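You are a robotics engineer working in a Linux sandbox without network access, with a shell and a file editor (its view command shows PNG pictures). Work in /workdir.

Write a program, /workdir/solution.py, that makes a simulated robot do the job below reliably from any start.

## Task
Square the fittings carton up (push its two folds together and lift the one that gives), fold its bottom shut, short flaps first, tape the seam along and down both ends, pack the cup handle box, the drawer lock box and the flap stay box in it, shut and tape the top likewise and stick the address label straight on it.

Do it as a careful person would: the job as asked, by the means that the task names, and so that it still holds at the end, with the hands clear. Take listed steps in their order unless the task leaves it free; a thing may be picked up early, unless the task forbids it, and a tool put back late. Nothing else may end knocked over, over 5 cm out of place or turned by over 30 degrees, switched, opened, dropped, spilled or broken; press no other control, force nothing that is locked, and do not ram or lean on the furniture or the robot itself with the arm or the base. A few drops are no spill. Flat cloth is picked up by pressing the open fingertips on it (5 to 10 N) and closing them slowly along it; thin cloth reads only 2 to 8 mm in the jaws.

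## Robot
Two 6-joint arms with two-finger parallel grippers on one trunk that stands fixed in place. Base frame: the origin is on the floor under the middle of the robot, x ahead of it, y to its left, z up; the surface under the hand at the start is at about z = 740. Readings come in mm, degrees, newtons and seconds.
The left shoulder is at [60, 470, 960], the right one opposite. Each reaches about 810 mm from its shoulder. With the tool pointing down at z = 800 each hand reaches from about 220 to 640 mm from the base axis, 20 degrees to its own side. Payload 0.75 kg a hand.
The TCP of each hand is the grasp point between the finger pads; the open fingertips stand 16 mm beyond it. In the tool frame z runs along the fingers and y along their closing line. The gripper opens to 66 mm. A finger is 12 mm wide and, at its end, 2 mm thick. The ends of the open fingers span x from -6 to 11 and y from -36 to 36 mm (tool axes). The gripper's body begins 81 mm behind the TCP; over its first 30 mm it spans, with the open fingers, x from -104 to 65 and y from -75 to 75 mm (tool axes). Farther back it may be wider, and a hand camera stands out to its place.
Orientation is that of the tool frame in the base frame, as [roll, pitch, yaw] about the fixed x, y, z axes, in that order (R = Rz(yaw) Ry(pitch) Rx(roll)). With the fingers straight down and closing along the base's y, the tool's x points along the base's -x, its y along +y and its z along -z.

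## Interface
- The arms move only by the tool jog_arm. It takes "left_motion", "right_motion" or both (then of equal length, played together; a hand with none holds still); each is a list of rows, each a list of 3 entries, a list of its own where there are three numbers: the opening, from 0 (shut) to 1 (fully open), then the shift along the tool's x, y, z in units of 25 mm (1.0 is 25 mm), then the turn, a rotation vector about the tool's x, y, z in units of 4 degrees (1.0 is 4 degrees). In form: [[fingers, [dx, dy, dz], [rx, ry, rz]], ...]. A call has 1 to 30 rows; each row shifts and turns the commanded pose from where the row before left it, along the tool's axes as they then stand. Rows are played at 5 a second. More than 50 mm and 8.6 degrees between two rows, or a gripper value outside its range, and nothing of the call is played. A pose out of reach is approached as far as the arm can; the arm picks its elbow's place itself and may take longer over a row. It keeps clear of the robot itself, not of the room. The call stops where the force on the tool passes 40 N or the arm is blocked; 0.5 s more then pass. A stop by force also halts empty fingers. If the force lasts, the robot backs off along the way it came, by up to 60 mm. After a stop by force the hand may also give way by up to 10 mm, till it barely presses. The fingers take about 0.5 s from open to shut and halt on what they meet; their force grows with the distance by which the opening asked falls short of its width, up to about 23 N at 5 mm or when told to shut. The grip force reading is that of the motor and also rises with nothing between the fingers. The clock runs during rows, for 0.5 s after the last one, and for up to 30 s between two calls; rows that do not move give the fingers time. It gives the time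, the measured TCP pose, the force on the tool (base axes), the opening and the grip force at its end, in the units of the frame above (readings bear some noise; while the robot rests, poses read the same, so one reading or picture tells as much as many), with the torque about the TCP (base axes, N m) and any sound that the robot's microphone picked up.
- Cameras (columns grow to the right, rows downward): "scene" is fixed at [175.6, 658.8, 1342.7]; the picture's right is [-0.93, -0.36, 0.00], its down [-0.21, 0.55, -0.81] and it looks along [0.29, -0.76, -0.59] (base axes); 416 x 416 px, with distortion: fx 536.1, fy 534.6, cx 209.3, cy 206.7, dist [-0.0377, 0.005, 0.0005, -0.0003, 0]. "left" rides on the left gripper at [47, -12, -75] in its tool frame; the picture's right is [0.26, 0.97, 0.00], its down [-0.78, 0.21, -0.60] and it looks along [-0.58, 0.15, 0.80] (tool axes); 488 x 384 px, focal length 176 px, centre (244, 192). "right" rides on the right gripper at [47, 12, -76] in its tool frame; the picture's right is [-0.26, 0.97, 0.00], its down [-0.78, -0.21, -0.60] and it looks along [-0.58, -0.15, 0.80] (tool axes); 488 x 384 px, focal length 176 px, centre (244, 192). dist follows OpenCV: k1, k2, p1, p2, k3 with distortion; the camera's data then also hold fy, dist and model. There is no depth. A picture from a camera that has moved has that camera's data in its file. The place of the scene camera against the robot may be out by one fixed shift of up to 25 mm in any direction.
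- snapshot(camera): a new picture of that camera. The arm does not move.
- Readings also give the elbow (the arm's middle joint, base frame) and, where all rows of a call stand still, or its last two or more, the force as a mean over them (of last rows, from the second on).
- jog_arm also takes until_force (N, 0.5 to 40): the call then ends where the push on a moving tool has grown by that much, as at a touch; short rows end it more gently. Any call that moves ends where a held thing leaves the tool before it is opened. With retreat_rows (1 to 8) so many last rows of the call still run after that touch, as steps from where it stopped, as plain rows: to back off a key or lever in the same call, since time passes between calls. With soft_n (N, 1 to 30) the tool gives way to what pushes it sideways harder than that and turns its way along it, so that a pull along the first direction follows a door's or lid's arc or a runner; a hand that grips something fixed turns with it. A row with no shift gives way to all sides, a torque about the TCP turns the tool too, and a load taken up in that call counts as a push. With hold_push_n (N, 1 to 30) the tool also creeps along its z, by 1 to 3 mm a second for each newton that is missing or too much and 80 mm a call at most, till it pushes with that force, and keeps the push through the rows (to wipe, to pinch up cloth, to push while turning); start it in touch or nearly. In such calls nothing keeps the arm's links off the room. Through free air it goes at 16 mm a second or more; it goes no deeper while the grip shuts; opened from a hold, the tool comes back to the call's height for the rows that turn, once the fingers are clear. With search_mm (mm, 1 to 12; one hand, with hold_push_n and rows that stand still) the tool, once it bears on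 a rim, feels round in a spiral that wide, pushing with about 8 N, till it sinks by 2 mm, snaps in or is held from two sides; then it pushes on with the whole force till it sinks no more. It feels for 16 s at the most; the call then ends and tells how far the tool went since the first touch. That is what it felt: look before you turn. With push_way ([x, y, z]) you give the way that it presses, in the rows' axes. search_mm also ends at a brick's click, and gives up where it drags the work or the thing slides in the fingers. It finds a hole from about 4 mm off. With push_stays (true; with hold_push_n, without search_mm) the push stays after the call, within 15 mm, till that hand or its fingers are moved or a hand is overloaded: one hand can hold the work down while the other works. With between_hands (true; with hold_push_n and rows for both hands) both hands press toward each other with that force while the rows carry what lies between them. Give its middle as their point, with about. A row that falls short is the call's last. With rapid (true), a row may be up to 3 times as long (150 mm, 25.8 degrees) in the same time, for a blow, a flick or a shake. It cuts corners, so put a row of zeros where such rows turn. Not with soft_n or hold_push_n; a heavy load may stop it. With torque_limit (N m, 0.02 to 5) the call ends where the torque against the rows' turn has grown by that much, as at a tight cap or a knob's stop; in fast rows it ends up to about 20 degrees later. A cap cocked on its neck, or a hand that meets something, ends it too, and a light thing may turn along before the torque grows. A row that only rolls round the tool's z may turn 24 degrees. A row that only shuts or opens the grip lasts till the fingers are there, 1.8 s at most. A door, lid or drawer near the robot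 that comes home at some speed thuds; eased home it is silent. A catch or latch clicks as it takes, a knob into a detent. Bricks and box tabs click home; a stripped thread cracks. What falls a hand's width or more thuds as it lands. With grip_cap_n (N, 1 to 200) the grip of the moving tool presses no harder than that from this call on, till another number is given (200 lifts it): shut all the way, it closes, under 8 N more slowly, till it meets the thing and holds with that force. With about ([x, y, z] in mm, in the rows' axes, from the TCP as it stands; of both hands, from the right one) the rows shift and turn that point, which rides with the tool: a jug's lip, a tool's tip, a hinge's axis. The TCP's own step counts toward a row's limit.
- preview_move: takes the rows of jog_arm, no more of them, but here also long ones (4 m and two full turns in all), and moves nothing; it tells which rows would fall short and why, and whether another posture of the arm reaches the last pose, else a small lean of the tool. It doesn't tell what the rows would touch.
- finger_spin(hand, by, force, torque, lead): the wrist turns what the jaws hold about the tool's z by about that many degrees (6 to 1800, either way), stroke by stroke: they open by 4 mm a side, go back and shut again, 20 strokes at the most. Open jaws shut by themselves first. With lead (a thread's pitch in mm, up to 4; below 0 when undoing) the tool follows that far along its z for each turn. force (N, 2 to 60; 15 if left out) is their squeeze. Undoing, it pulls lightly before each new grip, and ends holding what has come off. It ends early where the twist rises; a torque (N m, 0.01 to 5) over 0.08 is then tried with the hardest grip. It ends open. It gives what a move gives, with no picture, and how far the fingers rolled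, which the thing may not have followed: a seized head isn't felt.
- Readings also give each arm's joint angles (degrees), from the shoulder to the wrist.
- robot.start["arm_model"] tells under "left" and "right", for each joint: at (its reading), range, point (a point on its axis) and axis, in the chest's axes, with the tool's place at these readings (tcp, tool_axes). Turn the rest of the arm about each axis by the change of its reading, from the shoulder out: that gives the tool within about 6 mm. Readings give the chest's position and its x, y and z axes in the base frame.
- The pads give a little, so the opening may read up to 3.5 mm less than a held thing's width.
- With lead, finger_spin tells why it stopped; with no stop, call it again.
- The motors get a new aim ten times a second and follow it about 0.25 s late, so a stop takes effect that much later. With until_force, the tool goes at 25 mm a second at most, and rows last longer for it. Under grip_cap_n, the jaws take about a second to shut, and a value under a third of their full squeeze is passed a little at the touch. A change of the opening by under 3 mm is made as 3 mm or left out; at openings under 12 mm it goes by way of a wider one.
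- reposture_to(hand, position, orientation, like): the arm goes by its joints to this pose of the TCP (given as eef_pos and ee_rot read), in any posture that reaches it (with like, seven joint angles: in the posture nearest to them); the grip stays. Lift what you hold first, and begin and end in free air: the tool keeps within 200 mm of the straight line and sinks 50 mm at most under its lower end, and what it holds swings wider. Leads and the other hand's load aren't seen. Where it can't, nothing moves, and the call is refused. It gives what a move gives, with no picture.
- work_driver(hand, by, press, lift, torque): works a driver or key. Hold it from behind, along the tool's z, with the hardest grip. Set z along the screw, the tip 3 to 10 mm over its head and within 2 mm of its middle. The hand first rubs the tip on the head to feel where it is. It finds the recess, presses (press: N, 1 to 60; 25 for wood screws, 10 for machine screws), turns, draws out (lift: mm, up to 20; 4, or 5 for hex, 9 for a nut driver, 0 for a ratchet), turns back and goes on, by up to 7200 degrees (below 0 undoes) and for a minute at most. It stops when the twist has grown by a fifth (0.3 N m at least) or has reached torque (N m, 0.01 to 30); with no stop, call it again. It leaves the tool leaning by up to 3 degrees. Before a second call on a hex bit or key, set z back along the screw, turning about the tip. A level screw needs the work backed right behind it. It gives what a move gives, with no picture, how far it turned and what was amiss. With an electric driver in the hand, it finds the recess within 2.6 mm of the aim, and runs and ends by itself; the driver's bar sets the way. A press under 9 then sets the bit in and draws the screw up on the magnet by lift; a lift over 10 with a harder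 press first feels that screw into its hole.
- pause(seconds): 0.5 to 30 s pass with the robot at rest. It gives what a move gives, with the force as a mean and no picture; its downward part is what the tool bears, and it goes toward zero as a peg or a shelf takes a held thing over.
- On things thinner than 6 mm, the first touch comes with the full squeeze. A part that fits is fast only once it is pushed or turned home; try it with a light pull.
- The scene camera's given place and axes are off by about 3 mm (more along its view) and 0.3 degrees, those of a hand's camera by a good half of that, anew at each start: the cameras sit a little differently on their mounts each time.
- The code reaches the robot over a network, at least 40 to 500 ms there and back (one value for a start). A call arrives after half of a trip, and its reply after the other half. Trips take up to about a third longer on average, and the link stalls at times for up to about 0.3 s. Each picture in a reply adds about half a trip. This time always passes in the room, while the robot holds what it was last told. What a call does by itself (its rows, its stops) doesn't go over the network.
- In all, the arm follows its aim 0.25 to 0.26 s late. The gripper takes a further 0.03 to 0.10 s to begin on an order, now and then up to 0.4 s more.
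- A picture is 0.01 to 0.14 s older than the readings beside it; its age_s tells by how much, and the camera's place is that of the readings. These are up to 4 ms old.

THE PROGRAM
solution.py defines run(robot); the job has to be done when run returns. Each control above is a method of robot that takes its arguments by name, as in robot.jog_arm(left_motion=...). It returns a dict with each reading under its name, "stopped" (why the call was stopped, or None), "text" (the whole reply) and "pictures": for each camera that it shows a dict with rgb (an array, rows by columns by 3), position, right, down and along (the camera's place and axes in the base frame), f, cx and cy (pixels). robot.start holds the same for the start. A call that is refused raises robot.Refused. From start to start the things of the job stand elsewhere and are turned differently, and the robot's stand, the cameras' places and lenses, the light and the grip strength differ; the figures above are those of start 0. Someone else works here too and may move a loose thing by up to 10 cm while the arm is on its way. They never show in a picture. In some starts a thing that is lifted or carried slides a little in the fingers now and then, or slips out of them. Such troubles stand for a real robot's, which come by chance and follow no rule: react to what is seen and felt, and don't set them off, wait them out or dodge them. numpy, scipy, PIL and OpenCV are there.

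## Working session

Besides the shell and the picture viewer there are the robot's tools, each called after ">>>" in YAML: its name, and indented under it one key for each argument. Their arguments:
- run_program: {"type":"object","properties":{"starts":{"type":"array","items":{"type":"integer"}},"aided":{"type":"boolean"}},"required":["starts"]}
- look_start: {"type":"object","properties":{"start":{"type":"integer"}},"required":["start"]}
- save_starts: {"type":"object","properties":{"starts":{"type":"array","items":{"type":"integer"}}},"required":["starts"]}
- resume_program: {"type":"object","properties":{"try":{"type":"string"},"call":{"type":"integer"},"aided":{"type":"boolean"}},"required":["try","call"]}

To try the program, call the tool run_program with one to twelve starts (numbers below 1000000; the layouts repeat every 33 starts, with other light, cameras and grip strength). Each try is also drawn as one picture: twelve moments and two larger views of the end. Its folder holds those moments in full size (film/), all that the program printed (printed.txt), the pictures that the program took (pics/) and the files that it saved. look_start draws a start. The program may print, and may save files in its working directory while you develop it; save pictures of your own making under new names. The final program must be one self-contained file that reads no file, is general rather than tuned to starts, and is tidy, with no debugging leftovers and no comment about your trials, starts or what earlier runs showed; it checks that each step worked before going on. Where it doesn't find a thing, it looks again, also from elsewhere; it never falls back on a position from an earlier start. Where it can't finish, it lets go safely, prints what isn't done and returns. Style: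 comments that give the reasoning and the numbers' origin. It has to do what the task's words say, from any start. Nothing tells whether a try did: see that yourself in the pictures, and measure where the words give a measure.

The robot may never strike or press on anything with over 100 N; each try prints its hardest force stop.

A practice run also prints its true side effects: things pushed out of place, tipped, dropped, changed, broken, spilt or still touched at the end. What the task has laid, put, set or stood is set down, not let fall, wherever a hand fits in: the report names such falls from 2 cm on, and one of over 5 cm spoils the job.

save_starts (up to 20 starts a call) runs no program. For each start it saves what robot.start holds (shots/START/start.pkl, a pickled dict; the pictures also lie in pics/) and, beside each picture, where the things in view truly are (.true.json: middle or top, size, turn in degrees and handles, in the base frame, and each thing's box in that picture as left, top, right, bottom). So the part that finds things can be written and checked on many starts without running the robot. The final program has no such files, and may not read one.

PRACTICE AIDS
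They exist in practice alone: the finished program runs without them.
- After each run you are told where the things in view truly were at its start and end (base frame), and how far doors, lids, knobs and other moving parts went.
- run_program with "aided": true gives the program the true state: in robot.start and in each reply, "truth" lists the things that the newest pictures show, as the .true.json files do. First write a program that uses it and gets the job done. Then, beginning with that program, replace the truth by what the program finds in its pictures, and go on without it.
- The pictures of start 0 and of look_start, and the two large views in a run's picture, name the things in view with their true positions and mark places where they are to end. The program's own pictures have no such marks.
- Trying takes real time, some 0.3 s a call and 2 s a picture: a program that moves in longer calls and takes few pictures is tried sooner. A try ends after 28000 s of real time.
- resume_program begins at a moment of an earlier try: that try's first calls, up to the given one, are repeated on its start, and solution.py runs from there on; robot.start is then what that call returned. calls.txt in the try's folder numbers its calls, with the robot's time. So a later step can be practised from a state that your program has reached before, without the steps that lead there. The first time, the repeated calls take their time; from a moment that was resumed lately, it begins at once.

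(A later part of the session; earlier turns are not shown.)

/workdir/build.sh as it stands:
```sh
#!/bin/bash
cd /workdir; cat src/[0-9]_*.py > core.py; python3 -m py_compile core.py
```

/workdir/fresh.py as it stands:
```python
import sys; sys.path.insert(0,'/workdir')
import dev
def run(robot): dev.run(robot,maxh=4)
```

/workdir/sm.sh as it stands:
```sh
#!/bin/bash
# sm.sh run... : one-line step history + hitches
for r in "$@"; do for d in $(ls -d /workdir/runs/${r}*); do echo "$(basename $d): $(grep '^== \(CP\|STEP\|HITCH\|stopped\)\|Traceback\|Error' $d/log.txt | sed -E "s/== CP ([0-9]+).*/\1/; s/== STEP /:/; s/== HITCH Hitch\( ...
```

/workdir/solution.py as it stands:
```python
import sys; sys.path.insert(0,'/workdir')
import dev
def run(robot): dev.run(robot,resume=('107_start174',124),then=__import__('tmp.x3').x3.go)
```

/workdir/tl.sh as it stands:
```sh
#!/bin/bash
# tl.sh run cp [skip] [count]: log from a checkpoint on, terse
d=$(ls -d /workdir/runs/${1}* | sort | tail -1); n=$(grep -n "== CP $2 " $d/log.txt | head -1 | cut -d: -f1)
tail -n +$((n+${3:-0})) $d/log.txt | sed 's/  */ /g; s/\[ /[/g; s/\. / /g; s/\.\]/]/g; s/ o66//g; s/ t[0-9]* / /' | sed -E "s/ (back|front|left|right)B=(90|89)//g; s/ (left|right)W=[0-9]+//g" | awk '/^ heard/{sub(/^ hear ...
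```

>>> resume_program:
  try: "107_start174"
  call: 124
  aided: true

```text
start 174: the program ran to its end; ended at 250 s after 13 calls; force stops 0; side effects: none; picture: runs/108_start174/film.png
truly, at the start (base frame, mm): cup handle box middle [390.0, 71.0, 761.0], turned 95.0 degrees; fittings carton inside top [465.0, -261.0, 818.0], turned -104.0 degrees; drawer lock box middle [340.0, -53.0, 760.0], turned -122.0 degrees; flap stay box middle [460.0, -72.0, 757.0], turned -169.0 degrees; address label middle [569.0, 120.0, 815.0], turned -75.0 degrees; fittings carton front bottom flap middle [422.0, -251.0, 742.0], turned to 0.0 degrees (shut 90.0, open 0.0); fittings carton left bottom flap middle [434.0, -218.0, 748.0], turned to 0.0 degrees (shut 90.0, open 0.0); fittings carton back bottom flap middle [386.0, -397.0, 751.0], turned to 0.0 degrees (shut 90.0, open 0.0); fittings carton right bottom flap middle [382.0, -432.0, 744.0], turned to -0.0 degrees (shut 90.0, open 0.0); fittings carton left wall middle [516.0, -238.0, 748.0], turned to 2.0 degrees (shut 90.0, open 0.0); fittings carton back wall middle [473.0, -418.0, 751.0], turned to 178.0 degrees (shut 90.0, open 0.0); fittings carton left top flap middle [599.0, -258.0, 748.0], turned to 0.0 degrees (shut 90.0, open 0.0); fittings carton front top flap middle [594.0, -293.0, 742.0], turned to 0.0 degrees (shut 90.0, open 0.0); fittings carton back top flap middle [559.0, -439.0, 751.0], turned to 0.0 degrees (shut 90.0, open 0.0); fittings carton right top flap middle [547.0, -472.0, 744.0], turned to -0.0 degrees (shut 90.0, open 0.0); red tape gun middle [413.0, -607.0, 769.0], turned 13.0 degrees
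truly, at the end (base frame, mm): fittings carton middle [374.0, -183.0, 742.0], turned -95.0 degrees; cup handle box middle [256.0, 228.0, 761.0], turned 89.0 degrees; drawer lock box middle [343.0, 213.0, 760.0], turned -91.0 degrees; flap stay box middle [426.0, 227.0, 757.0], turned -88.0 degrees; address label middle [569.0, 120.0, 815.0], turned -75.0 degrees; fittings carton back wall middle [372.0, -207.0, 894.0], turned to 99.0 degrees (shut 90.0, open 0.0); fittings carton back bottom flap middle [284.0, -199.0, 894.0], turned to 0.0 degrees (shut 90.0, open 0.0); fittings carton left wall middle [383.0, -84.0, 818.0], turned to 81.0 degrees (shut 90.0, open 0.0); fittings carton right wall middle [363.0, -306.0, 818.0], turned to 81.0 degrees (shut 90.0, open 0.0); fittings carton back top flap middle [461.0, -215.0, 894.0], turned to 0.0 degrees (shut 90.0, open 0.0); fittings carton right bottom flap middle [279.0, -299.0, 817.0], turned to -0.0 degrees (shut 90.0, open 0.0); fittings carton left top flap middle [468.0, -91.0, 818.0], turned to 0.0 degrees (shut 90.0, open 0.0); fittings carton left bottom flap middle [299.0, -77.0, 818.0], turned to 1.3 degrees (shut 90.0, open 0.0); fittings carton right top flap middle [448.0, -314.0, 817.0], turned to 0.0 degrees (shut 90.0, open 0.0); fittings carton front top flap middle [463.0, -191.0, 743.0], turned to 1.3 degrees (shut 90.0, open 0.0); fittings carton front bottom flap middle [286.0, -175.0, 742.0], turned to 0.1 degrees (shut 90.0, open 0.0)
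truly, parts that move: fittings carton front bottom flap turns from 90 (shut) to 0 (open) degrees: 0 at the start, 0 to 0.1 on the way, 0.1 at the end; fittings carton left bottom flap turns from 90 (shut) to 0 (open) degrees: 0 at the start, 0 to 2.4 on the way, 1.3 at the end; fittings carton back bottom flap turns from 90 (shut) to 0 (open) degrees: 0 at the start, 0 to 0 on the way, 0 at the end; fittings carton right bottom flap turns from 90 (shut) to 0 (open) degrees: -0 at the start, -0 to -0 on the way, -0 at the end; fittings carton left wall turns from 90 (shut) to 0 (open) degrees: 2 at the start, 2 to 135 on the way, 81 at the end; fittings carton back wall turns from 90 (shut) to 0 (open) degrees: 178 at the start, 45 to 178 on the way, 99 at the end; fittings carton left top flap turns from 90 (shut) to 0 (open) degrees: 0 at the start, 0 to 0 on the way, 0 at the end; fittings carton front top flap turns from 90 (shut) to 0 (open) degrees: 0 at the start, 0 to 1.3 on the way, 1.3 at the end
[ 377.2 -194.1   85.4   82.2    0.     0.     0.     1.     0. ]
```

```bash
cd /workdir && sed -i 's/maxh=4/maxh=8/' fresh.py && ./build.sh && cp fresh.py solution.py
```

```text
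(no output)
```

>>> run_program:
  starts: [170,174,175,176,177,178,179,180,181,182]
  aided: true

```text
start 170: the program ran to its end; ended at 1686 s after 918 calls; force stops 0; side effects: none; picture: runs/109_start170/film.png
truly, at the start (base frame, mm): fittings carton middle [405.0, -193.0, 742.0], turned -90.0 degrees; cup handle box middle [394.0, 197.0, 761.0], turned 21.0 degrees; fittings carton inside top [360.0, -193.0, 818.0], turned -90.0 degrees; drawer lock box middle [341.0, -8.0, 760.0], turned 105.0 degrees; flap stay box middle [228.0, 40.0, 757.0], turned -82.0 degrees; address label middle [450.0, 22.0, 815.0], turned -95.0 degrees; label feeder middle [476.0, 20.0, 777.0], turned -95.0 degrees; fittings carton left bottom flap middle [320.0, -157.0, 748.0], turned to 0.0 degrees (shut 90.0, open 0.0); fittings carton left wall middle [405.0, -158.0, 748.0], turned to 2.0 degrees (shut 90.0, open 0.0); fittings carton front bottom flap middle [316.0, -192.0, 742.0], turned to 0.0 degrees (shut 90.0, open 0.0); fittings carton back bottom flap middle [315.0, -342.0, 751.0], turned to 0.0 degrees (shut 90.0, open 0.0); fittings carton back wall middle [404.0, -343.0, 751.0], turned to 178.0 degrees (shut 90.0, open 0.0); fittings carton left top flap middle [490.0, -158.0, 748.0], turned to 0.0 degrees (shut 90.0, open 0.0); fittings carton front top flap middle [494.0, -193.0, 742.0], turned to 0.0 degrees (shut 90.0, open 0.0); fittings carton back top flap middle [493.0, -343.0, 751.0], turned to 0.0 degrees (shut 90.0, open 0.0); leaflet middle [689.0, -205.0, 873.0], turned -91.0 degrees
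truly, at the end (base frame, mm): fittings carton middle [406.0, -65.0, 792.0], turned -38.0 degrees; address label middle [459.0, 62.0, 815.0], turned -132.0 degrees; label feeder middle [477.0, 19.0, 777.0], turned -95.0 degrees; fittings carton front top flap middle [383.0, -95.0, 843.0], turned to 90.3 degrees (shut 90.0, open 0.0); fittings carton left top flap middle [302.0, -81.0, 839.0], turned to 90.3 degrees (shut 90.0, open 0.0); fittings carton right top flap middle [417.0, -172.0, 839.0], turned to 90.2 degrees (shut 90.0, open 0.0); fittings carton left wall middle [271.0, -58.0, 792.0], turned to 89.4 degrees (shut 90.0, open 0.0); fittings carton back top flap middle [336.0, -157.0, 843.0], turned to 90.0 degrees (shut 90.0, open 0.0); fittings carton right wall middle [448.0, -195.0, 792.0], turned to 89.4 degrees (shut 90.0, open 0.0); fittings carton back wall middle [313.0, -187.0, 792.0], turned to 90.6 degrees (shut 90.0, open 0.0); red tape gun middle [510.0, -587.0, 769.0], turned 17.0 degrees; leaflet middle [689.0, -205.0, 873.0], turned -91.0 degrees
truly, parts that move: fittings carton left bottom flap turns from 90 (shut) to 0 (open) degrees: 0 at the start, 0 to 160.8 on the way, 89.7 at the end; fittings carton left wall turns from 90 (shut) to 0 (open) degrees: 2 at the start, 2 to 135 on the way, 89.4 at the end; fittings carton front bottom flap turns from 90 (shut) to 0 (open) degrees: 0 at the start, -1.6 to 90.4 on the way, 90 at the end; fittings carton back bottom flap turns from 90 (shut) to 0 (open) degrees: 0 at the start, -1.5 to 90.4 on the way, 90 at the end; fittings carton back wall turns from 90 (shut) to 0 (open) degrees: 178 at the start, 45 to 178 on the way, 90.6 at the end; fittings carton left top flap turns from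 90 (shut) to 0 (open) degrees: 0 at the start, 0 to 160.3 on the way, 90.3 at the end; fittings carton front top flap turns from 90 (shut) to 0 (open) degrees: 0 at the start, -0.4 to 90.4 on the way, 90.3 at the end; fittings carton back top flap turns from 90 (shut) to 0 (open) degrees: 0 at the start, -1.9 to 90.4 on the way, 90 at the end
roll: row 2 (row 2: the arm would meet the robot's body; short by 7.0 mm and 0.0 degrees)
fold short flaps: the carton has been moved
label: the label isn't on the carton
label: the label feeder isn't to be seen
label: the label feeder isn't to be seen
label: the label feeder isn't to be seen
label: the label feeder isn't to be seen
label: the label feeder isn't to be seen
label: the label feeder isn't to be seen

start 174: the program ran to its end; ended at 1449 s after 753 calls; force stops 0; side effects: none; picture: runs/109_start174/film.png
truly, at the start (base frame, mm): cup handle box middle [390.0, 71.0, 761.0], turned 95.0 degrees; fittings carton inside top [465.0, -261.0, 818.0], turned -104.0 degrees; drawer lock box middle [340.0, -53.0, 760.0], turned -122.0 degrees; flap stay box middle [460.0, -72.0, 757.0], turned -169.0 degrees; address label middle [569.0, 120.0, 815.0], turned -75.0 degrees; fittings carton front bottom flap middle [422.0, -251.0, 742.0], turned to 0.0 degrees (shut 90.0, open 0.0); fittings carton left bottom flap middle [434.0, -218.0, 748.0], turned to 0.0 degrees (shut 90.0, open 0.0); fittings carton back bottom flap middle [386.0, -397.0, 751.0], turned to 0.0 degrees (shut 90.0, open 0.0); fittings carton right bottom flap middle [382.0, -432.0, 744.0], turned to -0.0 degrees (shut 90.0, open 0.0); fittings carton left wall middle [516.0, -238.0, 748.0], turned to 2.0 degrees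 (shut 90.0, open 0.0); fittings carton back wall middle [473.0, -418.0, 751.0], turned to 178.0 degrees (shut 90.0, open 0.0); fittings carton left top flap middle [599.0, -258.0, 748.0], turned to 0.0 degrees (shut 90.0, open 0.0); fittings carton front top flap middle [594.0, -293.0, 742.0], turned to 0.0 degrees (shut 90.0, open 0.0); fittings carton back top flap middle [559.0, -439.0, 751.0], turned to 0.0 degrees (shut 90.0, open 0.0); fittings carton right top flap middle [547.0, -472.0, 744.0], turned to -0.0 degrees (shut 90.0, open 0.0); red tape gun middle [413.0, -607.0, 769.0], turned 13.0 degrees
truly, at the end (base frame, mm): fittings carton middle [403.0, -74.0, 792.0], turned -39.0 degrees; address label middle [372.0, -103.0, 845.0], turned -129.0 degrees; red tape gun middle [412.0, -604.0, 769.0], turned 13.0 degrees; fittings carton back top flap middle [335.0, -167.0, 843.0], turned to 90.0 degrees (shut 90.0, open 0.0); fittings carton right top flap middle [413.0, -183.0, 838.0], turned to 92.1 degrees (shut 90.0, open 0.0); fittings carton back wall middle [311.0, -197.0, 792.0], turned to 92.6 degrees (shut 90.0, open 0.0); fittings carton right wall middle [443.0, -206.0, 792.0], turned to 87.4 degrees (shut 90.0, open 0.0); fittings carton front top flap middle [379.0, -103.0, 843.0], turned to 90.2 degrees (shut 90.0, open 0.0); fittings carton left top flap middle [301.0, -87.0, 838.0], turned to 91.0 degrees (shut 90.0, open 0.0); label feeder middle [594.0, 127.0, 777.0], turned -75.0 degrees; fittings carton left wall middle [270.0, -64.0, 792.0], turned to 87.4 degrees (shut 90.0, open 0.0)
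truly, parts that move: fittings carton front bottom flap turns from 90 (shut) to 0 (open) degrees: 0 at the start, -1.6 to 90.4 on the way, 90 at the end; fittings carton left bottom flap turns from 90 (shut) to 0 (open) degrees: 0 at the start, 0 to 165 on the way, 89.7 at the end; fittings carton back bottom flap turns from 90 (shut) to 0 (open) degrees: 0 at the start, 0 to 90.4 on the way, 90 at the end; fittings carton right bottom flap turns from 90 (shut) to 0 (open) degrees: -0 at the start, -0 to 164.9 on the way, 89.7 at the end; fittings carton left wall turns from 90 (shut) to 0 (open) degrees: 2 at the start, 2 to 135 on the way, 87.4 at the end; fittings carton back wall turns from 90 (shut) to 0 (open) degrees: 178 at the start, 45 to 178 on the way, 92.6 at the end; fittings carton left top flap turns from 90 (shut) to 0 (open) degrees: 0 at the start, 0 to 161.4 on the way, 91 at the end; fittings carton front top flap turns from 90 (shut) to 0 (open) degrees: 0 at the start, -0.2 to 90.3 on the way, 90.2 at the end
tape: the tape gun has slid too far in the jaws
tape: the roller won't go round the corner
pack: the thing has left the fingers

start 175: the program ran to its end; ended at 968 s after 563 calls; force stops 0; side effects: none; picture: runs/109_start175/film.png
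truly, at the start (base frame, mm): fittings carton middle [459.0, -52.0, 742.0], turned -78.0 degrees; cup handle box middle [440.0, 275.0, 761.0], turned -164.0 degrees; fittings carton inside top [416.0, -61.0, 818.0], turned -78.0 degrees; drawer lock box middle [477.0, 159.0, 760.0], turned 131.0 degrees; flap stay box middle [598.0, 137.0, 757.0], turned -45.0 degrees; address label middle [632.0, 284.0, 815.0], turned -55.0 degrees; fittings carton left bottom flap middle [369.0, -35.0, 748.0], turned to 0.0 degrees (shut 90.0, open 0.0); fittings carton front bottom flap middle [372.0, -71.0, 742.0], turned to 0.0 degrees (shut 90.0, open 0.0); fittings carton left wall middle [452.0, -18.0, 748.0], turned to 2.0 degrees (shut 90.0, open 0.0); fittings carton back bottom flap middle [403.0, -217.0, 751.0], turned to 0.0 degrees (shut 90.0, open 0.0); fittings carton right bottom flap middle [415.0, -251.0, 744.0], turned to -0.0 degrees (shut 90.0, open 0.0); fittings carton back wall middle [490.0, -199.0, 751.0], turned to 178.0 degrees (shut 90.0, open 0.0); fittings carton left top flap middle [535.0, 0.0, 748.0], turned to 0.0 degrees (shut 90.0, open 0.0); fittings carton front top flap middle [546.0, -34.0, 742.0], turned to 0.0 degrees (shut 90.0, open 0.0); fittings carton right wall middle [498.0, -233.0, 744.0], turned to 2.0 degrees (shut 90.0, open 0.0); label feeder middle [654.0, 299.0, 777.0], turned -55.0 degrees
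truly, at the end (base frame, mm): fittings carton middle [308.0, -154.0, 866.0], turned -36.0 degrees; cup handle box middle [440.0, 275.0, 761.0], turned -164.0 degrees; drawer lock box middle [360.0, 363.0, 760.0], turned 90.0 degrees; flap stay box middle [524.0, 199.0, 757.0], turned 0.0 degrees; address label middle [632.0, 284.0, 815.0], turned -55.0 degrees; fittings carton left wall middle [265.0, -28.0, 866.0], turned to 87.4 degrees (shut 90.0, open 0.0); fittings carton right wall middle [446.0, -160.0, 866.0], turned to 87.4 degrees (shut 90.0, open 0.0); fittings carton left bottom flap middle [295.0, -52.0, 912.0], turned to 91.5 degrees (shut 90.0, open 0.0); fittings carton right bottom flap middle [416.0, -136.0, 912.0], turned to 92.1 degrees (shut 90.0, open 0.0); fittings carton left top flap middle [265.0, -28.0, 782.0], turned to -0.0 degrees (shut 90.0, open 0.0); fittings carton right top flap middle [446.0, -160.0, 782.0], turned to 0.0 degrees (shut 90.0, open 0.0); fittings carton back wall middle [404.0, -34.0, 866.0], turned to 92.6 degrees (shut 90.0, open 0.0); fittings carton back bottom flap middle [386.0, -59.0, 940.0], turned to 53.3 degrees (shut 90.0, open 0.0); fittings carton back top flap middle [403.0, -35.0, 778.0], turned to 1.1 degrees (shut 90.0, open 0.0); fittings carton front bottom flap middle [309.0, -152.0, 955.0], turned to 3.5 degrees (shut 90.0, open 0.0); fittings carton front top flap middle [308.0, -154.0, 778.0], turned to 1.1 degrees (shut 90.0, open 0.0)
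truly, parts that move: fittings carton left bottom flap turns from 90 (shut) to 0 (open) degrees: 0 at the start, 0 to 160.6 on the way, 91.5 at the end; fittings carton front bottom flap turns from 90 (shut) to 0 (open) degrees: 0 at the start, -1.5 to 16.1 on the way, 3.5 at the end; fittings carton left wall turns from 90 (shut) to 0 (open) degrees: 2 at the start, 2 to 135 on the way, 87.4 at the end; fittings carton back bottom flap turns from 90 (shut) to 0 (open) degrees: 0 at the start, -1.5 to 90.4 on the way, 53.3 at the end; fittings carton right bottom flap turns from 90 (shut) to 0 (open) degrees: -0 at the start, -0 to 162.1 on the way, 92.1 at the end; fittings carton back wall turns from 90 (shut) to 0 (open) degrees: 178 at the start, 45 to 178 on the way, 92.6 at the end; fittings carton left top flap turns from 90 (shut) to 0 (open) degrees: 0 at the start, 0 to 0 on the way, -0 at the end; fittings carton front top flap turns from 90 (shut) to 0 (open) degrees: 0 at the start, -2.7 to 2.5 on the way, 1.1 at the end
park: the thing has left the fingers
tape: the tape doesn't come off the roll
tape: the carton has been moved
tape: the tape doesn't come off the roll
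tape: the carton has been moved
tape: the tape doesn't come off the roll
tape: the carton has been moved
tape: the thing has left the fingers
tape: the carton has been moved

start 176: the program ran to its end; ended at 1011 s after 577 calls; force stops 0; side effects: none; picture: runs/109_start176/film.png
truly, at the start (base frame, mm): cup handle box middle [418.0, 204.0, 761.0], turned 33.0 degrees; fittings carton inside top [237.0, -48.0, 818.0], turned -72.0 degrees; drawer lock box middle [281.0, 166.0, 760.0], turned -178.0 degrees; flap stay box middle [491.0, 69.0, 757.0], turned -40.0 degrees; address label middle [543.0, 199.0, 815.0], turned -86.0 degrees; fittings carton left wall middle [268.0, -1.0, 748.0], turned to 2.0 degrees (shut 90.0, open 0.0); fittings carton left bottom flap middle [188.0, -27.0, 748.0], turned to 0.0 degrees (shut 90.0, open 0.0); fittings carton front bottom flap middle [195.0, -62.0, 742.0], turned to 0.0 degrees (shut 90.0, open 0.0); fittings carton left top flap middle [349.0, 26.0, 748.0], turned to 0.0 degrees (shut 90.0, open 0.0); fittings carton front top flap middle [364.0, -6.0, 742.0], turned to 0.0 degrees (shut 90.0, open 0.0); fittings carton back wall middle [326.0, -177.0, 751.0], turned to 178.0 degrees (shut 90.0, open 0.0); label feeder middle [569.0, 201.0, 777.0], turned -86.0 degrees; fittings carton back bottom flap middle [242.0, -204.0, 751.0], turned to 0.0 degrees (shut 90.0, open 0.0); fittings carton back top flap middle [411.0, -149.0, 751.0], turned to 0.0 degrees (shut 90.0, open 0.0)
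truly, at the end (base frame, mm): fittings carton middle [402.0, -70.0, 792.0], turned -39.0 degrees; address label middle [372.0, -98.0, 845.0], turned -129.0 degrees; red tape gun middle [431.0, -503.0, 769.0], turned 31.0 degrees; fittings carton back top flap middle [329.0, -160.0, 843.0], turned to 90.1 degrees (shut 90.0, open 0.0); fittings carton right top flap middle [411.0, -176.0, 838.0], turned to 91.8 degrees (shut 90.0, open 0.0); fittings carton back wall middle [305.0, -189.0, 792.0], turned to 90.3 degrees (shut 90.0, open 0.0); fittings carton right wall middle [440.0, -201.0, 792.0], turned to 89.7 degrees (shut 90.0, open 0.0); label feeder middle [569.0, 201.0, 777.0], turned -86.0 degrees; fittings carton front top flap middle [378.0, -99.0, 843.0], turned to 90.1 degrees (shut 90.0, open 0.0); fittings carton left top flap middle [297.0, -83.0, 838.0], turned to 91.3 degrees (shut 90.0, open 0.0)
truly, parts that move: fittings carton left wall turns from 90 (shut) to 0 (open) degrees: 2 at the start, 2 to 135 on the way, 89.7 at the end; fittings carton left bottom flap turns from 90 (shut) to 0 (open) degrees: 0 at the start, 0 to 164.6 on the way, 89.7 at the end; fittings carton front bottom flap turns from 90 (shut) to 0 (open) degrees: 0 at the start, -0.4 to 90.6 on the way, 90.3 at the end; fittings carton left top flap turns from 90 (shut) to 0 (open) degrees: 0 at the start, 0 to 164.6 on the way, 91.3 at the end; fittings carton front top flap turns from 90 (shut) to 0 (open) degrees: 0 at the start, -0.9 to 90.4 on the way, 90.1 at the end; fittings carton back wall turns from 90 (shut) to 0 (open) degrees: 178 at the start, 45 to 178 on the way, 90.3 at the end; fittings carton back bottom flap turns from 90 (shut) to 0 (open) degrees: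 0 at the start, 0 to 90.5 on the way, 90 at the end; fittings carton back top flap turns from 90 (shut) to 0 (open) degrees: 0 at the start, -1.4 to 90.4 on the way, 90.1 at the end

start 177: the program ran to its end; ended at 1009 s after 563 calls; force stops 0; side effects: none; picture: runs/109_start177/film.png
truly, at the start (base frame, mm): cup handle box middle [552.0, 265.0, 761.0], turned -11.0 degrees; fittings carton inside top [405.0, -156.0, 818.0], turned -116.0 degrees; drawer lock box middle [323.0, 107.0, 760.0], turned 178.0 degrees; flap stay box middle [452.0, 38.0, 757.0], turned 87.0 degrees; address label middle [638.0, 91.0, 815.0], turned -114.0 degrees; fittings carton left bottom flap middle [384.0, -107.0, 748.0], turned to 0.0 degrees (shut 90.0, open 0.0); fittings carton back bottom flap middle [299.0, -271.0, 751.0], turned to 0.0 degrees (shut 90.0, open 0.0); fittings carton front bottom flap middle [365.0, -137.0, 742.0], turned to 0.0 degrees (shut 90.0, open 0.0); fittings carton back wall middle [379.0, -310.0, 751.0], turned to 178.0 degrees (shut 90.0, open 0.0); fittings carton left wall middle [461.0, -144.0, 748.0], turned to 2.0 degrees (shut 90.0, open 0.0); label feeder middle [661.0, 81.0, 777.0], turned -114.0 degrees; fittings carton back top flap middle [459.0, -349.0, 751.0], turned to 0.0 degrees (shut 90.0, open 0.0); fittings carton left top flap middle [537.0, -182.0, 748.0], turned to 0.0 degrees (shut 90.0, open 0.0); fittings carton front top flap middle [525.0, -215.0, 742.0], turned to 0.0 degrees (shut 90.0, open 0.0)
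truly, at the end (base frame, mm): fittings carton middle [412.0, -68.0, 792.0], turned -40.0 degrees; address label middle [383.0, -96.0, 845.0], turned -129.0 degrees; fittings carton back top flap middle [339.0, -157.0, 843.0], turned to 90.0 degrees (shut 90.0, open 0.0); fittings carton right top flap middle [420.0, -175.0, 839.0], turned to 89.9 degrees (shut 90.0, open 0.0); red tape gun middle [506.0, -576.0, 769.0], turned 24.0 degrees; fittings carton back wall middle [315.0, -186.0, 792.0], turned to 90.5 degrees (shut 90.0, open 0.0); fittings carton right wall middle [449.0, -199.0, 792.0], turned to 89.4 degrees (shut 90.0, open 0.0); fittings carton front top flap middle [388.0, -97.0, 843.0], turned to 90.2 degrees (shut 90.0, open 0.0); fittings carton left top flap middle [307.0, -80.0, 839.0], turned to 89.9 degrees (shut 90.0, open 0.0); fittings carton left wall middle [278.0, -55.0, 792.0], turned to 89.4 degrees (shut 90.0, open 0.0)
truly, parts that move: fittings carton left bottom flap turns from 90 (shut) to 0 (open) degrees: 0 at the start, 0 to 160.8 on the way, 89.7 at the end; fittings carton back bottom flap turns from 90 (shut) to 0 (open) degrees: 0 at the start, -0.3 to 90.3 on the way, 90 at the end; fittings carton front bottom flap turns from 90 (shut) to 0 (open) degrees: 0 at the start, -0.7 to 90.3 on the way, 90 at the end; fittings carton back wall turns from 90 (shut) to 0 (open) degrees: 178 at the start, 45 to 178 on the way, 90.5 at the end; fittings carton left wall turns from 90 (shut) to 0 (open) degrees: 2 at the start, 2 to 135 on the way, 89.4 at the end; fittings carton back top flap turns from 90 (shut) to 0 (open) degrees: 0 at the start, -4 to 90.3 on the way, 90 at the end; fittings carton left top flap turns from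 90 (shut) to 0 (open) degrees: 0 at the start, 0 to 161.7 on the way, 89.9 at the end; fittings carton front top flap turns from 90 (shut) to 0 (open) degrees: 0 at the start, 0 to 90.3 on the way, 90.2 at the end

start 178: the program ran to its end; ended at 1050 s after 561 calls; force stops 0; side effects: none; picture: runs/109_start178/film.png
truly, at the start (base frame, mm): cup handle box middle [368.0, 249.0, 761.0], turned -22.0 degrees; fittings carton inside top [435.0, -105.0, 818.0], turned -90.0 degrees; drawer lock box middle [342.0, 81.0, 760.0], turned -48.0 degrees; flap stay box middle [510.0, 95.0, 757.0], turned 3.0 degrees; address label middle [605.0, 190.0, 815.0], turned -90.0 degrees; fittings carton left bottom flap middle [395.0, -70.0, 748.0], turned to 0.0 degrees (shut 90.0, open 0.0); fittings carton front bottom flap middle [391.0, -105.0, 742.0], turned to 0.0 degrees (shut 90.0, open 0.0); fittings carton left wall middle [480.0, -70.0, 748.0], turned to 2.0 degrees (shut 90.0, open 0.0); fittings carton back bottom flap middle [391.0, -255.0, 751.0], turned to 0.0 degrees (shut 90.0, open 0.0); fittings carton right bottom flap middle [395.0, -290.0, 744.0], turned to -0.0 degrees (shut 90.0, open 0.0); label feeder middle [631.0, 190.0, 777.0], turned -90.0 degrees; fittings carton back wall middle [480.0, -255.0, 751.0], turned to 178.0 degrees (shut 90.0, open 0.0); fittings carton left top flap middle [565.0, -70.0, 748.0], turned to 0.0 degrees (shut 90.0, open 0.0); fittings carton right wall middle [480.0, -290.0, 744.0], turned to 2.0 degrees (shut 90.0, open 0.0); fittings carton front top flap middle [569.0, -105.0, 742.0], turned to 0.0 degrees (shut 90.0, open 0.0)
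truly, at the end (base frame, mm): fittings carton middle [406.0, -65.0, 792.0], turned -38.0 degrees; address label middle [376.0, -94.0, 845.0], turned -127.0 degrees; red tape gun middle [504.0, -517.0, 769.0], turned 9.0 degrees; fittings carton back top flap middle [339.0, -158.0, 843.0], turned to 90.0 degrees (shut 90.0, open 0.0); fittings carton back wall middle [315.0, -188.0, 792.0], turned to 92.1 degrees (shut 90.0, open 0.0); fittings carton right wall middle [448.0, -196.0, 792.0], turned to 87.9 degrees (shut 90.0, open 0.0); fittings carton front top flap middle [382.0, -95.0, 843.0], turned to 90.1 degrees (shut 90.0, open 0.0); fittings carton left top flap middle [303.0, -80.0, 839.0], turned to 90.0 degrees (shut 90.0, open 0.0); label feeder middle [631.0, 190.0, 777.0], turned -90.0 degrees
truly, parts that move: fittings carton left bottom flap turns from 90 (shut) to 0 (open) degrees: 0 at the start, 0 to 160.4 on the way, 89.7 at the end; fittings carton front bottom flap turns from 90 (shut) to 0 (open) degrees: 0 at the start, -1.5 to 90.4 on the way, 90 at the end; fittings carton left wall turns from 90 (shut) to 0 (open) degrees: 2 at the start, 2 to 135 on the way, 87.9 at the end; fittings carton back bottom flap turns from 90 (shut) to 0 (open) degrees: 0 at the start, -1.5 to 90.4 on the way, 90 at the end; fittings carton right bottom flap turns from 90 (shut) to 0 (open) degrees: -0 at the start, -0 to 161.9 on the way, 89.7 at the end; fittings carton back wall turns from 90 (shut) to 0 (open) degrees: 178 at the start, 45 to 178 on the way, 92.1 at the end; fittings carton left top flap turns from 90 (shut) to 0 (open) degrees: 0 at the start, 0 to 159.4 on the way, 90 at the end; fittings carton right wall turns from 90 (shut) to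 0 (open) degrees: 2 at the start, 2 to 135 on the way, 87.9 at the end

start 179: the program ran to its end; ended at 1092 s after 606 calls; force stops 0; side effects: none; picture: runs/109_start179/film.png
truly, at the start (base frame, mm): fittings carton middle [543.0, -192.0, 742.0], turned -94.0 degrees; cup handle box middle [414.0, 154.0, 761.0], turned 162.0 degrees; fittings carton inside top [498.0, -189.0, 818.0], turned -94.0 degrees; drawer lock box middle [328.0, -3.0, 760.0], turned 177.0 degrees; flap stay box middle [482.0, -8.0, 757.0], turned 162.0 degrees; address label middle [622.0, 61.0, 815.0], turned -98.0 degrees; fittings carton back bottom flap middle [444.0, -335.0, 751.0], turned to 0.0 degrees (shut 90.0, open 0.0); fittings carton back wall middle [533.0, -341.0, 751.0], turned to 178.0 degrees (shut 90.0, open 0.0); fittings carton front bottom flap middle [454.0, -186.0, 742.0], turned to 0.0 degrees (shut 90.0, open 0.0); fittings carton left bottom flap middle [460.0, -151.0, 748.0], turned to 0.0 degrees (shut 90.0, open 0.0); fittings carton left wall middle [545.0, -157.0, 748.0], turned to 2.0 degrees (shut 90.0, open 0.0); fittings carton back top flap middle [621.0, -347.0, 751.0], turned to 0.0 degrees (shut 90.0, open 0.0); fittings carton front top flap middle [631.0, -198.0, 742.0], turned to 0.0 degrees (shut 90.0, open 0.0); fittings carton left top flap middle [630.0, -162.0, 748.0], turned to 0.0 degrees (shut 90.0, open 0.0); label feeder middle [647.0, 57.0, 777.0], turned -98.0 degrees; red tape gun middle [457.0, -590.0, 769.0], turned 10.0 degrees
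truly, at the end (base frame, mm): fittings carton middle [407.0, -73.0, 792.0], turned -40.0 degrees; address label middle [371.0, -102.0, 846.0], turned -131.0 degrees; red tape gun middle [456.0, -590.0, 769.0], turned 10.0 degrees; fittings carton back top flap middle [334.0, -163.0, 843.0], turned to 89.9 degrees (shut 90.0, open 0.0); fittings carton right top flap middle [414.0, -180.0, 839.0], turned to 90.0 degrees (shut 90.0, open 0.0); fittings carton back wall middle [309.0, -192.0, 792.0], turned to 90.9 degrees (shut 90.0, open 0.0); fittings carton right wall middle [443.0, -205.0, 792.0], turned to 89.1 degrees (shut 90.0, open 0.0); fittings carton front top flap middle [382.0, -102.0, 843.0], turned to 90.3 degrees (shut 90.0, open 0.0); fittings carton left top flap middle [302.0, -85.0, 839.0], turned to 90.0 degrees (shut 90.0, open 0.0)
truly, parts that move: fittings carton back bottom flap turns from 90 (shut) to 0 (open) degrees: 0 at the start, 0 to 90.4 on the way, 90 at the end; fittings carton back wall turns from 90 (shut) to 0 (open) degrees: 178 at the start, 45 to 178 on the way, 90.9 at the end; fittings carton front bottom flap turns from 90 (shut) to 0 (open) degrees: 0 at the start, -0.8 to 90.4 on the way, 90 at the end; fittings carton left bottom flap turns from 90 (shut) to 0 (open) degrees: 0 at the start, 0 to 162.9 on the way, 89.7 at the end; fittings carton left wall turns from 90 (shut) to 0 (open) degrees: 2 at the start, 2 to 135 on the way, 89.1 at the end; fittings carton back top flap turns from 90 (shut) to 0 (open) degrees: 0 at the start, -1.1 to 90.3 on the way, 89.9 at the end; fittings carton front top flap turns from 90 (shut) to 0 (open) degrees: 0 at the start, 0 to 90.3 on the way, 90.3 at the end; fittings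 carton left top flap turns from 90 (shut) to 0 (open) degrees: 0 at the start, 0 to 160.3 on the way, 90 at the end
park: the drawer lock box has been moved

start 180: the program ran to its end; ended at 597 s after 331 calls; force stops 1, the hardest at 41 N; side effects: fittings carton front bottom is still touched; picture: runs/109_start180/film.png
truly, at the start (base frame, mm): cup handle box middle [284.0, 47.0, 761.0], turned -84.0 degrees; fittings carton inside top [524.0, -294.0, 818.0], turned -86.0 degrees; drawer lock box middle [524.0, -33.0, 760.0], turned -27.0 degrees; flap stay box middle [406.0, -111.0, 757.0], turned -167.0 degrees; address label middle [447.0, 97.0, 815.0], turned -98.0 degrees; label feeder middle [473.0, 94.0, 777.0], turned -98.0 degrees; fittings carton front bottom flap middle [480.0, -296.0, 742.0], turned to 0.0 degrees (shut 90.0, open 0.0); fittings carton left bottom flap middle [481.0, -261.0, 748.0], turned to 0.0 degrees (shut 90.0, open 0.0); fittings carton back bottom flap middle [489.0, -446.0, 751.0], turned to 0.0 degrees (shut 90.0, open 0.0); fittings carton left wall middle [566.0, -256.0, 748.0], turned to 2.0 degrees (shut 90.0, open 0.0); fittings carton back wall middle [578.0, -441.0, 751.0], turned to 178.0 degrees (shut 90.0, open 0.0); fittings carton right wall middle [580.0, -476.0, 744.0], turned to 2.0 degrees (shut 90.0, open 0.0); fittings carton left top flap middle [651.0, -251.0, 748.0], turned to 0.0 degrees (shut 90.0, open 0.0); fittings carton front top flap middle [657.0, -285.0, 742.0], turned to 0.0 degrees (shut 90.0, open 0.0); fittings carton back top flap middle [666.0, -435.0, 751.0], turned to 0.0 degrees (shut 90.0, open 0.0); red tape gun middle [416.0, -633.0, 769.0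], turned 21.0 degrees
truly, at the end (base frame, mm): fittings carton middle [283.0, -4.0, 791.0], turned -79.0 degrees; cup handle box middle [256.0, 232.0, 761.0], turned -90.0 degrees; fittings carton inside top [270.0, -14.0, 878.0], turned -79.0 degrees; drawer lock box middle [340.0, 223.0, 760.0], turned -89.0 degrees; flap stay box middle [422.0, 237.0, 757.0], turned 91.0 degrees; address label middle [447.0, 97.0, 824.0], turned -98.0 degrees; fittings carton left bottom flap middle [215.0, 41.0, 884.0], turned to -1.0 degrees (shut 90.0, open 0.0); fittings carton left wall middle [293.0, 58.0, 854.0], turned to 51.2 degrees (shut 90.0, open 0.0); fittings carton right bottom flap middle [258.0, -177.0, 863.0], turned to -0.0 degrees (shut 90.0, open 0.0); fittings carton back bottom flap middle [264.0, -116.0, 927.0], turned to 0.0 degrees (shut 90.0, open 0.0); fittings carton right wall middle [336.0, -159.0, 833.0], turned to 51.2 degrees (shut 90.0, open 0.0); fittings carton back wall middle [345.0, -97.0, 896.0], turned to 128.8 degrees (shut 90.0, open 0.0); fittings carton left top flap middle [370.0, 77.0, 825.0], turned to -1.0 degrees (shut 90.0, open 0.0); fittings carton front bottom flap middle [203.0, -23.0, 823.0], turned to 1.7 degrees (shut 90.0, open 0.0); fittings carton right top flap middle [413.0, -141.0, 804.0], turned to 1.1 degrees (shut 90.0, open 0.0); fittings carton back top flap middle [426.0, -78.0, 865.0], turned to -0.2 degrees (shut 90.0, open 0.0)
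truly, parts that move: fittings carton front bottom flap turns from 90 (shut) to 0 (open) degrees: 0 at the start, -0.1 to 10.4 on the way, 1.7 at the end; fittings carton left bottom flap turns from 90 (shut) to 0 (open) degrees: 0 at the start, -1.6 to 0 on the way, -1 at the end; fittings carton back bottom flap turns from 90 (shut) to 0 (open) degrees: 0 at the start, 0 to 0 on the way, 0 at the end; fittings carton left wall turns from 90 (shut) to 0 (open) degrees: 2 at the start, 2 to 135 on the way, 51.2 at the end; fittings carton back wall turns from 90 (shut) to 0 (open) degrees: 178 at the start, 45 to 178 on the way, 128.8 at the end; fittings carton right wall turns from 90 (shut) to 0 (open) degrees: 2 at the start, 2 to 135 on the way, 51.2 at the end; fittings carton left top flap turns from 90 (shut) to 0 (open) degrees: 0 at the start, -1.3 to 0.3 on the way, -1 at the end; fittings carton front top flap turns from 90 (shut) to 0 (open) degrees: 0 at the start, 0 to 3.1 on the way, 3.1 at the end
park: the cup handle box isn't to be seen
fold short flaps: stopped in row 4 (right hand): the force on the tool passed its limit at 41 N (the readings are from after the stop); the commanded pose is now the measured one
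fold short flaps: the carton has been moved
fold short flaps: the carton has been moved
fold short flaps: the carton has been moved
fold short flaps: the carton has been moved
fold short flaps: the carton has been moved
fold short flaps: the carton has been moved
fold short flaps: the carton has been moved

start 181: the program ran to its end; ended at 1100 s after 628 calls; force stops 0; side effects: none; picture: runs/109_start181/film.png
truly, at the start (base frame, mm): fittings carton middle [338.0, -170.0, 742.0], turned -72.0 degrees; cup handle box middle [438.0, 147.0, 761.0], turned 25.0 degrees; fittings carton inside top [295.0, -184.0, 818.0], turned -72.0 degrees; drawer lock box middle [401.0, 29.0, 760.0], turned -88.0 degrees; flap stay box middle [557.0, -61.0, 757.0], turned -155.0 degrees; address label middle [599.0, 84.0, 815.0], turned -76.0 degrees; fittings carton back wall middle [385.0, -312.0, 751.0], turned to 178.0 degrees (shut 90.0, open 0.0); fittings carton back top flap middle [469.0, -284.0, 751.0], turned to 0.0 degrees (shut 90.0, open 0.0); label feeder middle [624.0, 91.0, 777.0], turned -76.0 degrees; fittings carton back bottom flap middle [301.0, -340.0, 751.0], turned to 0.0 degrees (shut 90.0, open 0.0); fittings carton left top flap middle [407.0, -110.0, 748.0], turned to 0.0 degrees (shut 90.0, open 0.0); fittings carton front top flap middle [422.0, -142.0, 742.0], turned to 0.0 degrees (shut 90.0, open 0.0); fittings carton left wall middle [327.0, -136.0, 748.0], turned to 2.0 degrees (shut 90.0, open 0.0); red tape gun middle [427.0, -588.0, 769.0], turned 14.0 degrees; leaflet middle [744.0, -305.0, 873.0], turned -87.0 degrees; fittings carton front bottom flap middle [253.0, -198.0, 742.0], turned to 0.0 degrees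 (shut 90.0, open 0.0)
truly, at the end (base frame, mm): fittings carton middle [411.0, -66.0, 792.0], turned -40.0 degrees; address label middle [378.0, -94.0, 846.0], turned -130.0 degrees; red tape gun middle [426.0, -587.0, 769.0], turned 15.0 degrees; fittings carton back top flap middle [338.0, -155.0, 843.0], turned to 90.0 degrees (shut 90.0, open 0.0); fittings carton right top flap middle [419.0, -173.0, 838.0], turned to 91.2 degrees (shut 90.0, open 0.0); fittings carton back wall middle [314.0, -184.0, 792.0], turned to 90.6 degrees (shut 90.0, open 0.0); fittings carton right wall middle [448.0, -197.0, 792.0], turned to 89.4 degrees (shut 90.0, open 0.0); fittings carton front top flap middle [387.0, -95.0, 843.0], turned to 90.4 degrees (shut 90.0, open 0.0); fittings carton left top flap middle [306.0, -78.0, 838.0], turned to 91.2 degrees (shut 90.0, open 0.0); fittings carton left wall middle [276.0, -53.0, 792.0], turned to 89.4 degrees (shut 90.0, open 0.0)
truly, parts that move: fittings carton back wall turns from 90 (shut) to 0 (open) degrees: 178 at the start, 45 to 178 on the way, 90.6 at the end; fittings carton back top flap turns from 90 (shut) to 0 (open) degrees: 0 at the start, -1.8 to 90.4 on the way, 90 at the end; fittings carton back bottom flap turns from 90 (shut) to 0 (open) degrees: 0 at the start, -1.5 to 90.5 on the way, 90 at the end; fittings carton left top flap turns from 90 (shut) to 0 (open) degrees: 0 at the start, 0 to 164 on the way, 91.2 at the end; fittings carton front top flap turns from 90 (shut) to 0 (open) degrees: 0 at the start, 0 to 90.4 on the way, 90.4 at the end; fittings carton left wall turns from 90 (shut) to 0 (open) degrees: 2 at the start, 2 to 135 on the way, 89.4 at the end; fittings carton front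 bottom flap turns from 90 (shut) to 0 (open) degrees: 0 at the start, -1.7 to 90.5 on the way, 90 at the end; fittings carton left bottom flap turns from 90 (shut) to 0 (open) degrees: 0 at the start, 0 to 162.8 on the way, 89.7 at the end
tape: the thing has left the fingers

start 182: the program ran to its end; ended at 989 s after 566 calls; force stops 0; side effects: none; picture: runs/109_start182/film.png
truly, at the start (base frame, mm): cup handle box middle [355.0, 75.0, 761.0], turned -61.0 degrees; fittings carton inside top [424.0, -217.0, 818.0], turned -84.0 degrees; drawer lock box middle [402.0, 218.0, 760.0], turned 18.0 degrees; flap stay box middle [406.0, -50.0, 757.0], turned -16.0 degrees; address label middle [465.0, 73.0, 815.0], turned -77.0 degrees; fittings carton back bottom flap middle [397.0, -371.0, 751.0], turned to 0.0 degrees (shut 90.0, open 0.0); fittings carton front bottom flap middle [380.0, -222.0, 742.0], turned to 0.0 degrees (shut 90.0, open 0.0); fittings carton left bottom flap middle [381.0, -187.0, 748.0], turned to 0.0 degrees (shut 90.0, open 0.0); fittings carton right bottom flap middle [404.0, -405.0, 744.0], turned to -0.0 degrees (shut 90.0, open 0.0); fittings carton back wall middle [485.0, -361.0, 751.0], turned to 178.0 degrees (shut 90.0, open 0.0); fittings carton left wall middle [465.0, -177.0, 748.0], turned to 2.0 degrees (shut 90.0, open 0.0); fittings carton right wall middle [489.0, -396.0, 744.0], turned to 2.0 degrees (shut 90.0, open 0.0); label feeder middle [490.0, 79.0, 777.0], turned -77.0 degrees; fittings carton back top flap middle [573.0, -352.0, 751.0], turned to 0.0 degrees (shut 90.0, open 0.0); fittings carton front top flap middle [557.0, -203.0, 742.0], turned to 0.0 degrees (shut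 90.0, open 0.0); fittings carton left top flap middle [549.0, -168.0, 748.0], turned to 0.0 degrees (shut 90.0, open 0.0)
truly, at the end (base frame, mm): fittings carton middle [408.0, -74.0, 792.0], turned -39.0 degrees; address label middle [384.0, -104.0, 845.0], turned -129.0 degrees; red tape gun middle [472.0, -571.0, 769.0], turned 2.0 degrees; fittings carton back top flap middle [336.0, -164.0, 843.0], turned to 90.2 degrees (shut 90.0, open 0.0); fittings carton back wall middle [312.0, -193.0, 792.0], turned to 90.6 degrees (shut 90.0, open 0.0); fittings carton right wall middle [446.0, -205.0, 792.0], turned to 89.4 degrees (shut 90.0, open 0.0); label feeder middle [489.0, 80.0, 777.0], turned -79.0 degrees; fittings carton front top flap middle [384.0, -103.0, 843.0], turned to 90.3 degrees (shut 90.0, open 0.0); fittings carton left top flap middle [303.0, -87.0, 839.0], turned to 90.7 degrees (shut 90.0, open 0.0); fittings carton left wall middle [273.0, -63.0, 792.0], turned to 89.4 degrees (shut 90.0, open 0.0)
truly, parts that move: fittings carton back bottom flap turns from 90 (shut) to 0 (open) degrees: 0 at the start, -1.5 to 90.3 on the way, 90 at the end; fittings carton front bottom flap turns from 90 (shut) to 0 (open) degrees: 0 at the start, -1.5 to 90.3 on the way, 90 at the end; fittings carton left bottom flap turns from 90 (shut) to 0 (open) degrees: 0 at the start, 0 to 161.8 on the way, 89.7 at the end; fittings carton right bottom flap turns from 90 (shut) to 0 (open) degrees: -0 at the start, -0 to 162.3 on the way, 89.7 at the end; fittings carton back wall turns from 90 (shut) to 0 (open) degrees: 178 at the start, 45 to 178 on the way, 90.6 at the end; fittings carton left wall turns from 90 (shut) to 0 (open) degrees: 2 at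 the start, 2 to 135 on the way, 89.4 at the end; fittings carton right wall turns from 90 (shut) to 0 (open) degrees: 2 at the start, 2 to 135 on the way, 89.4 at the end; fittings carton back top flap turns from 90 (shut) to 0 (open) degrees: 0 at the start, -1.5 to 90.5 on the way, 90.2 at the end
```

```bash
cd /workdir; ./sm.sh 109_start180 | cut -c1-400; W=140 ./tl.sh 109_start180 $(grep -B3 "STEP roll" runs/109_start180/log.txt | grep -o "== CP [0-9]*" | head -1 | cut -d' ' -f3) 0 30;  grep -m3 "find_feeder\|find_table" runs/109_start180/log.txt
```

```text
109_start180:  !!"the cup handle box isn't to be seen"  135:square 149:square 163:square 178:square 206:roll 223:short  !!'stopped in row 4 (right hand): the force on the tool passed its limit at 41 N (the readings are from after the stop) 246:short  !!'the carton has been moved'  259:short  !!'the carton has been moved'  272:short  !!'the carton has been moved'  285:short  !!'the carton has been 
== CP 206 t371
#207 l [307 -108 999] e[-3 -2 1] F[-2 5 -2] | r [308 -347 999] e[1 -3 -2] F[2 1 -2]
 find_carton [307.9 -230.1 89.2 83 0 0 0 1 0 ] agree 0.99 in[263 -215 818] -90 backW=98 frontT=1
== STEP roll
#210 l [307 -108 1040] e[-4 -1 -5] F[-2 2 -2]
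#212 r [308 -347 1040] e[1 -2 -2] F[1 -1 -1]
#215 l [310 -80 922] e[0 2 -11] F[-2 2 0]
#216 l [310 -95 842] e[-1 2 -10] F[-2 2 1] | r [306 -365 842] e[-2 -1 -3] F[-1 0 2]
 still_there 1.0 agree 0.99 [0.4 -0.1 -0.2]
#219 l [309 -118 842] e[4 3 0] F[-3 22 2] | r [306 -342 842] e[0 -1 -2] F[1 -19 -3]
#220 l [340 52 878] e[-6 -2 1] F[-2 16 1] | r [340 -172 878] e[6 -4 5] F[-1 -17 1]
#221 l [340 52 866] e[-10 -2 6] F[-9 19 9] | r [340 -172 866] e[9 -4 2] F[1 -18 0]
#222 l [340 80 866] e[-2 0 3] F[2 0 -2] | r [340 -200 866] e[-3 3 0] F[2 1 -2]
#223 l [340 110 976] e[-5 0 3] F[2 -1 -2] | r [340 -230 976] e[-2 2 3] F[0 1 -2]
== CP 223 t403
#224 l [315 60 1096] e[-5 2 -2] F[-3 2 -1] | r [315 -180 1096] e[-6 0 2] F[-2 -1 -2]
 find_carton [300.6 -59.5 92.8 96.2 0 0 0 0 0 ] agree 0.91 in[260 -50 882] -84 backW=102
== STEP fold_short_flaps
#232 l [292 127 1014] e[-1 2 -1] F[0 -1 2] o56 | r [310 -246 1014] e[-2 -3 -4] F[1 1 1] o56
#233 l [293 107 959] e[-3 4 -5] F[0 0 1] o56 | r [309 -226 959] e[-2 -4 -8] F[0 0 2] o56
 still_there 1.0 agree 0.97 [-6.5 9.6 1 ]
#236 l [293 88 954] e[-1 -1 -1] F[-2 3 0] o56 | r [308 -207 954] e[0 2 2] F[-1 -1 0] o56
#237 l [296 41 914] e[22 6 5] F[3 5 11] o56 | r [305 -160 914] e[22 -18 13] F[-1 -19 20] o59
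 STOP stopped in row 4 (right hand): the force on the tool passed its limit at 41 N (the readings are from after the
#238 l [320 43 906] e[0 0 0] F[1 -1 -2] o56 | r [335 -181 918] e[0 0 0] F[0 1 -2] o60
== HITCH Hitch('stopped in row 4 (right hand): the force on the tool passed its limit at 41 N (the readings are from after the stop); the co
#239 l [320 43 906] e[0 0 0] F[2 -3 0]
#240 r [335 -181 918] e[1 0 1] F[1 2 -1]
#241 l [319 45 971] e[-1 0 7] F[-1 0 -1]
#242 r [333 -181 983] e[2 -1 9] F[0 1 -1]
   find_table [220. 265.] 
   find_feeder [478.5  87.9  -8.5 118.  120.   75. ] agree 0.82 true [473.0, 94.0, 777.0] -98.0 0
```

```bash
cd /workdir && ./sm.sh 109_start175 | cut -c1-300;  W=140 ./tl.sh 109_start175 $(grep -B6 "STEP fold_long" runs/109_start175/log.txt | grep -o "== CP [0-9]*" | head -2 | tail -1 | cut -d' ' -f3) 0 26
```

```text
109_start175:  !!'the thing has left the fingers'  85:square 99:square 125:roll 143:short 162:long 174:long 191:long 202:long 219:tape 233:tape 247:tape  !!"the tape doesn't come off the roll"  298:tape  !!'the carton has been moved'  316:tape 330:tape  !!"the tape doesn't come off the roll"  380:ta
== CP 174 t308
#175 l [326 -23 1096] e[-2 2 9] F[-1 3 -1] | r [471 -212 1096] e[2 -2 1] F[-6 -2 -3]
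 find_carton [406.1 -106.3 139.8 93.8 88 0 0 0 0 ] agree 0.96 in[403 -106 911] -40 backB=-1 backW=93 frontT=1 leftB=92 rightB=92
== STEP fold_long_flaps
#178 l [475 -25 1042] e[2 3 11] F[-5 4 -3] o0 | r [337 -188 1042] e[0 -4 0] F[3 1 1] o0
#179 l [475 -25 978] e[3 3 6] F[5 -5 0] o0 | r [337 -188 978] e[0 -3 2] F[0 0 1] o0
 still_there 1.0 agree 0.99 [2.9 -2.9 -1.5]
#182 l [458 -44 980] e[-2 0 14] F[-1 1 0] o0 | r [354 -168 980] e[-1 0 -1] F[-2 -1 0] o0
#183 l [452 -53 979] e[-6 -3 14] F[2 4 2] o0 | r [361 -160 979] e[0 2 -1] F[-5 -4 2] o0
#184 l [446 -59 977] e[-5 -4 14] F[2 4 6] o0 | r [366 -154 977] e[1 2 -1] F[-8 -5 2] o0
#185 l [441 -65 973] e[-7 -5 5] F[2 2 5] o0 | r [372 -147 973] e[0 1 -4] F[-5 -4 1] o0
#186 l [435 -73 967] e[-1 2 -2] F[2 2 5] o0 | r [378 -140 967] e[0 0 -6] F[-6 -5 2] o0
#187 l [429 -79 959] e[7 8 -6] F[1 4 5] o0 | r [383 -133 959] e[-1 -1 -8] F[-5 -7 3] o0
#188 l [424 -85 948] e[-15 -7 -10] F[0 -1 3] o0 | r [388 -128 948] e[-2 0 -10] F[-2 -2 0] o0
#189 l [421 -88 936] e[-9 -3 -9] F[-2 0 5] o0 | r [391 -124 936] e[-1 0 -9] F[-1 -1 1] o0
#190 l [420 -89 924] e[-9 -2 -10] F[-2 -1 5] o0 | r [392 -123 924] e[-3 -2 -12] F[0 0 1] o0
#191 l [456 -47 998] e[-3 -2 3] F[0 -1 -2] o0 | r [356 -165 998] e[-2 3 -1] F[3 2 0] o0
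== CP 191 t332
#192 l [322 -22 1073] e[-6 -1 3] F[0 0 -2] | r [466 -210 1073] e[2 4 -3] F[-4 -1 -3]
 find_carton [456.4 -65.9 139.6 90.6 88 4.4 39.3 0 0 ] agree 0.97 in[449 -61 911] -40 backB=40 backW=93 frontB=4 frontT=-1 leftB=92 rightB=9
== STEP fold_long_flaps
#195 l [419 73 986] e[1 -1 7] F[0 0 1] o30 | r [494 -204 986] e[-1 4 1] F[3 1 1] o30
#196 l [419 73 856] e[0 -3 6] F[0 0 2] o30 | r [494 -204 856] e[-2 4 -5] F[1 0 1] o30
 still_there 1.0 agree 0.97 [-1.7 0.4 -0.5]
#199 l [425 51 856] e[2 1 1] F[-3 4 1] o30 | r [488 -183 856] e[0 -7 -6] F[-2 -3 -1] o30
#200 l [379 9 856] e[0 2 -4] F[2 -1 -1] o30 | r [443 -225 856] e[3 -4 0] F[5 0 -2] o30
```

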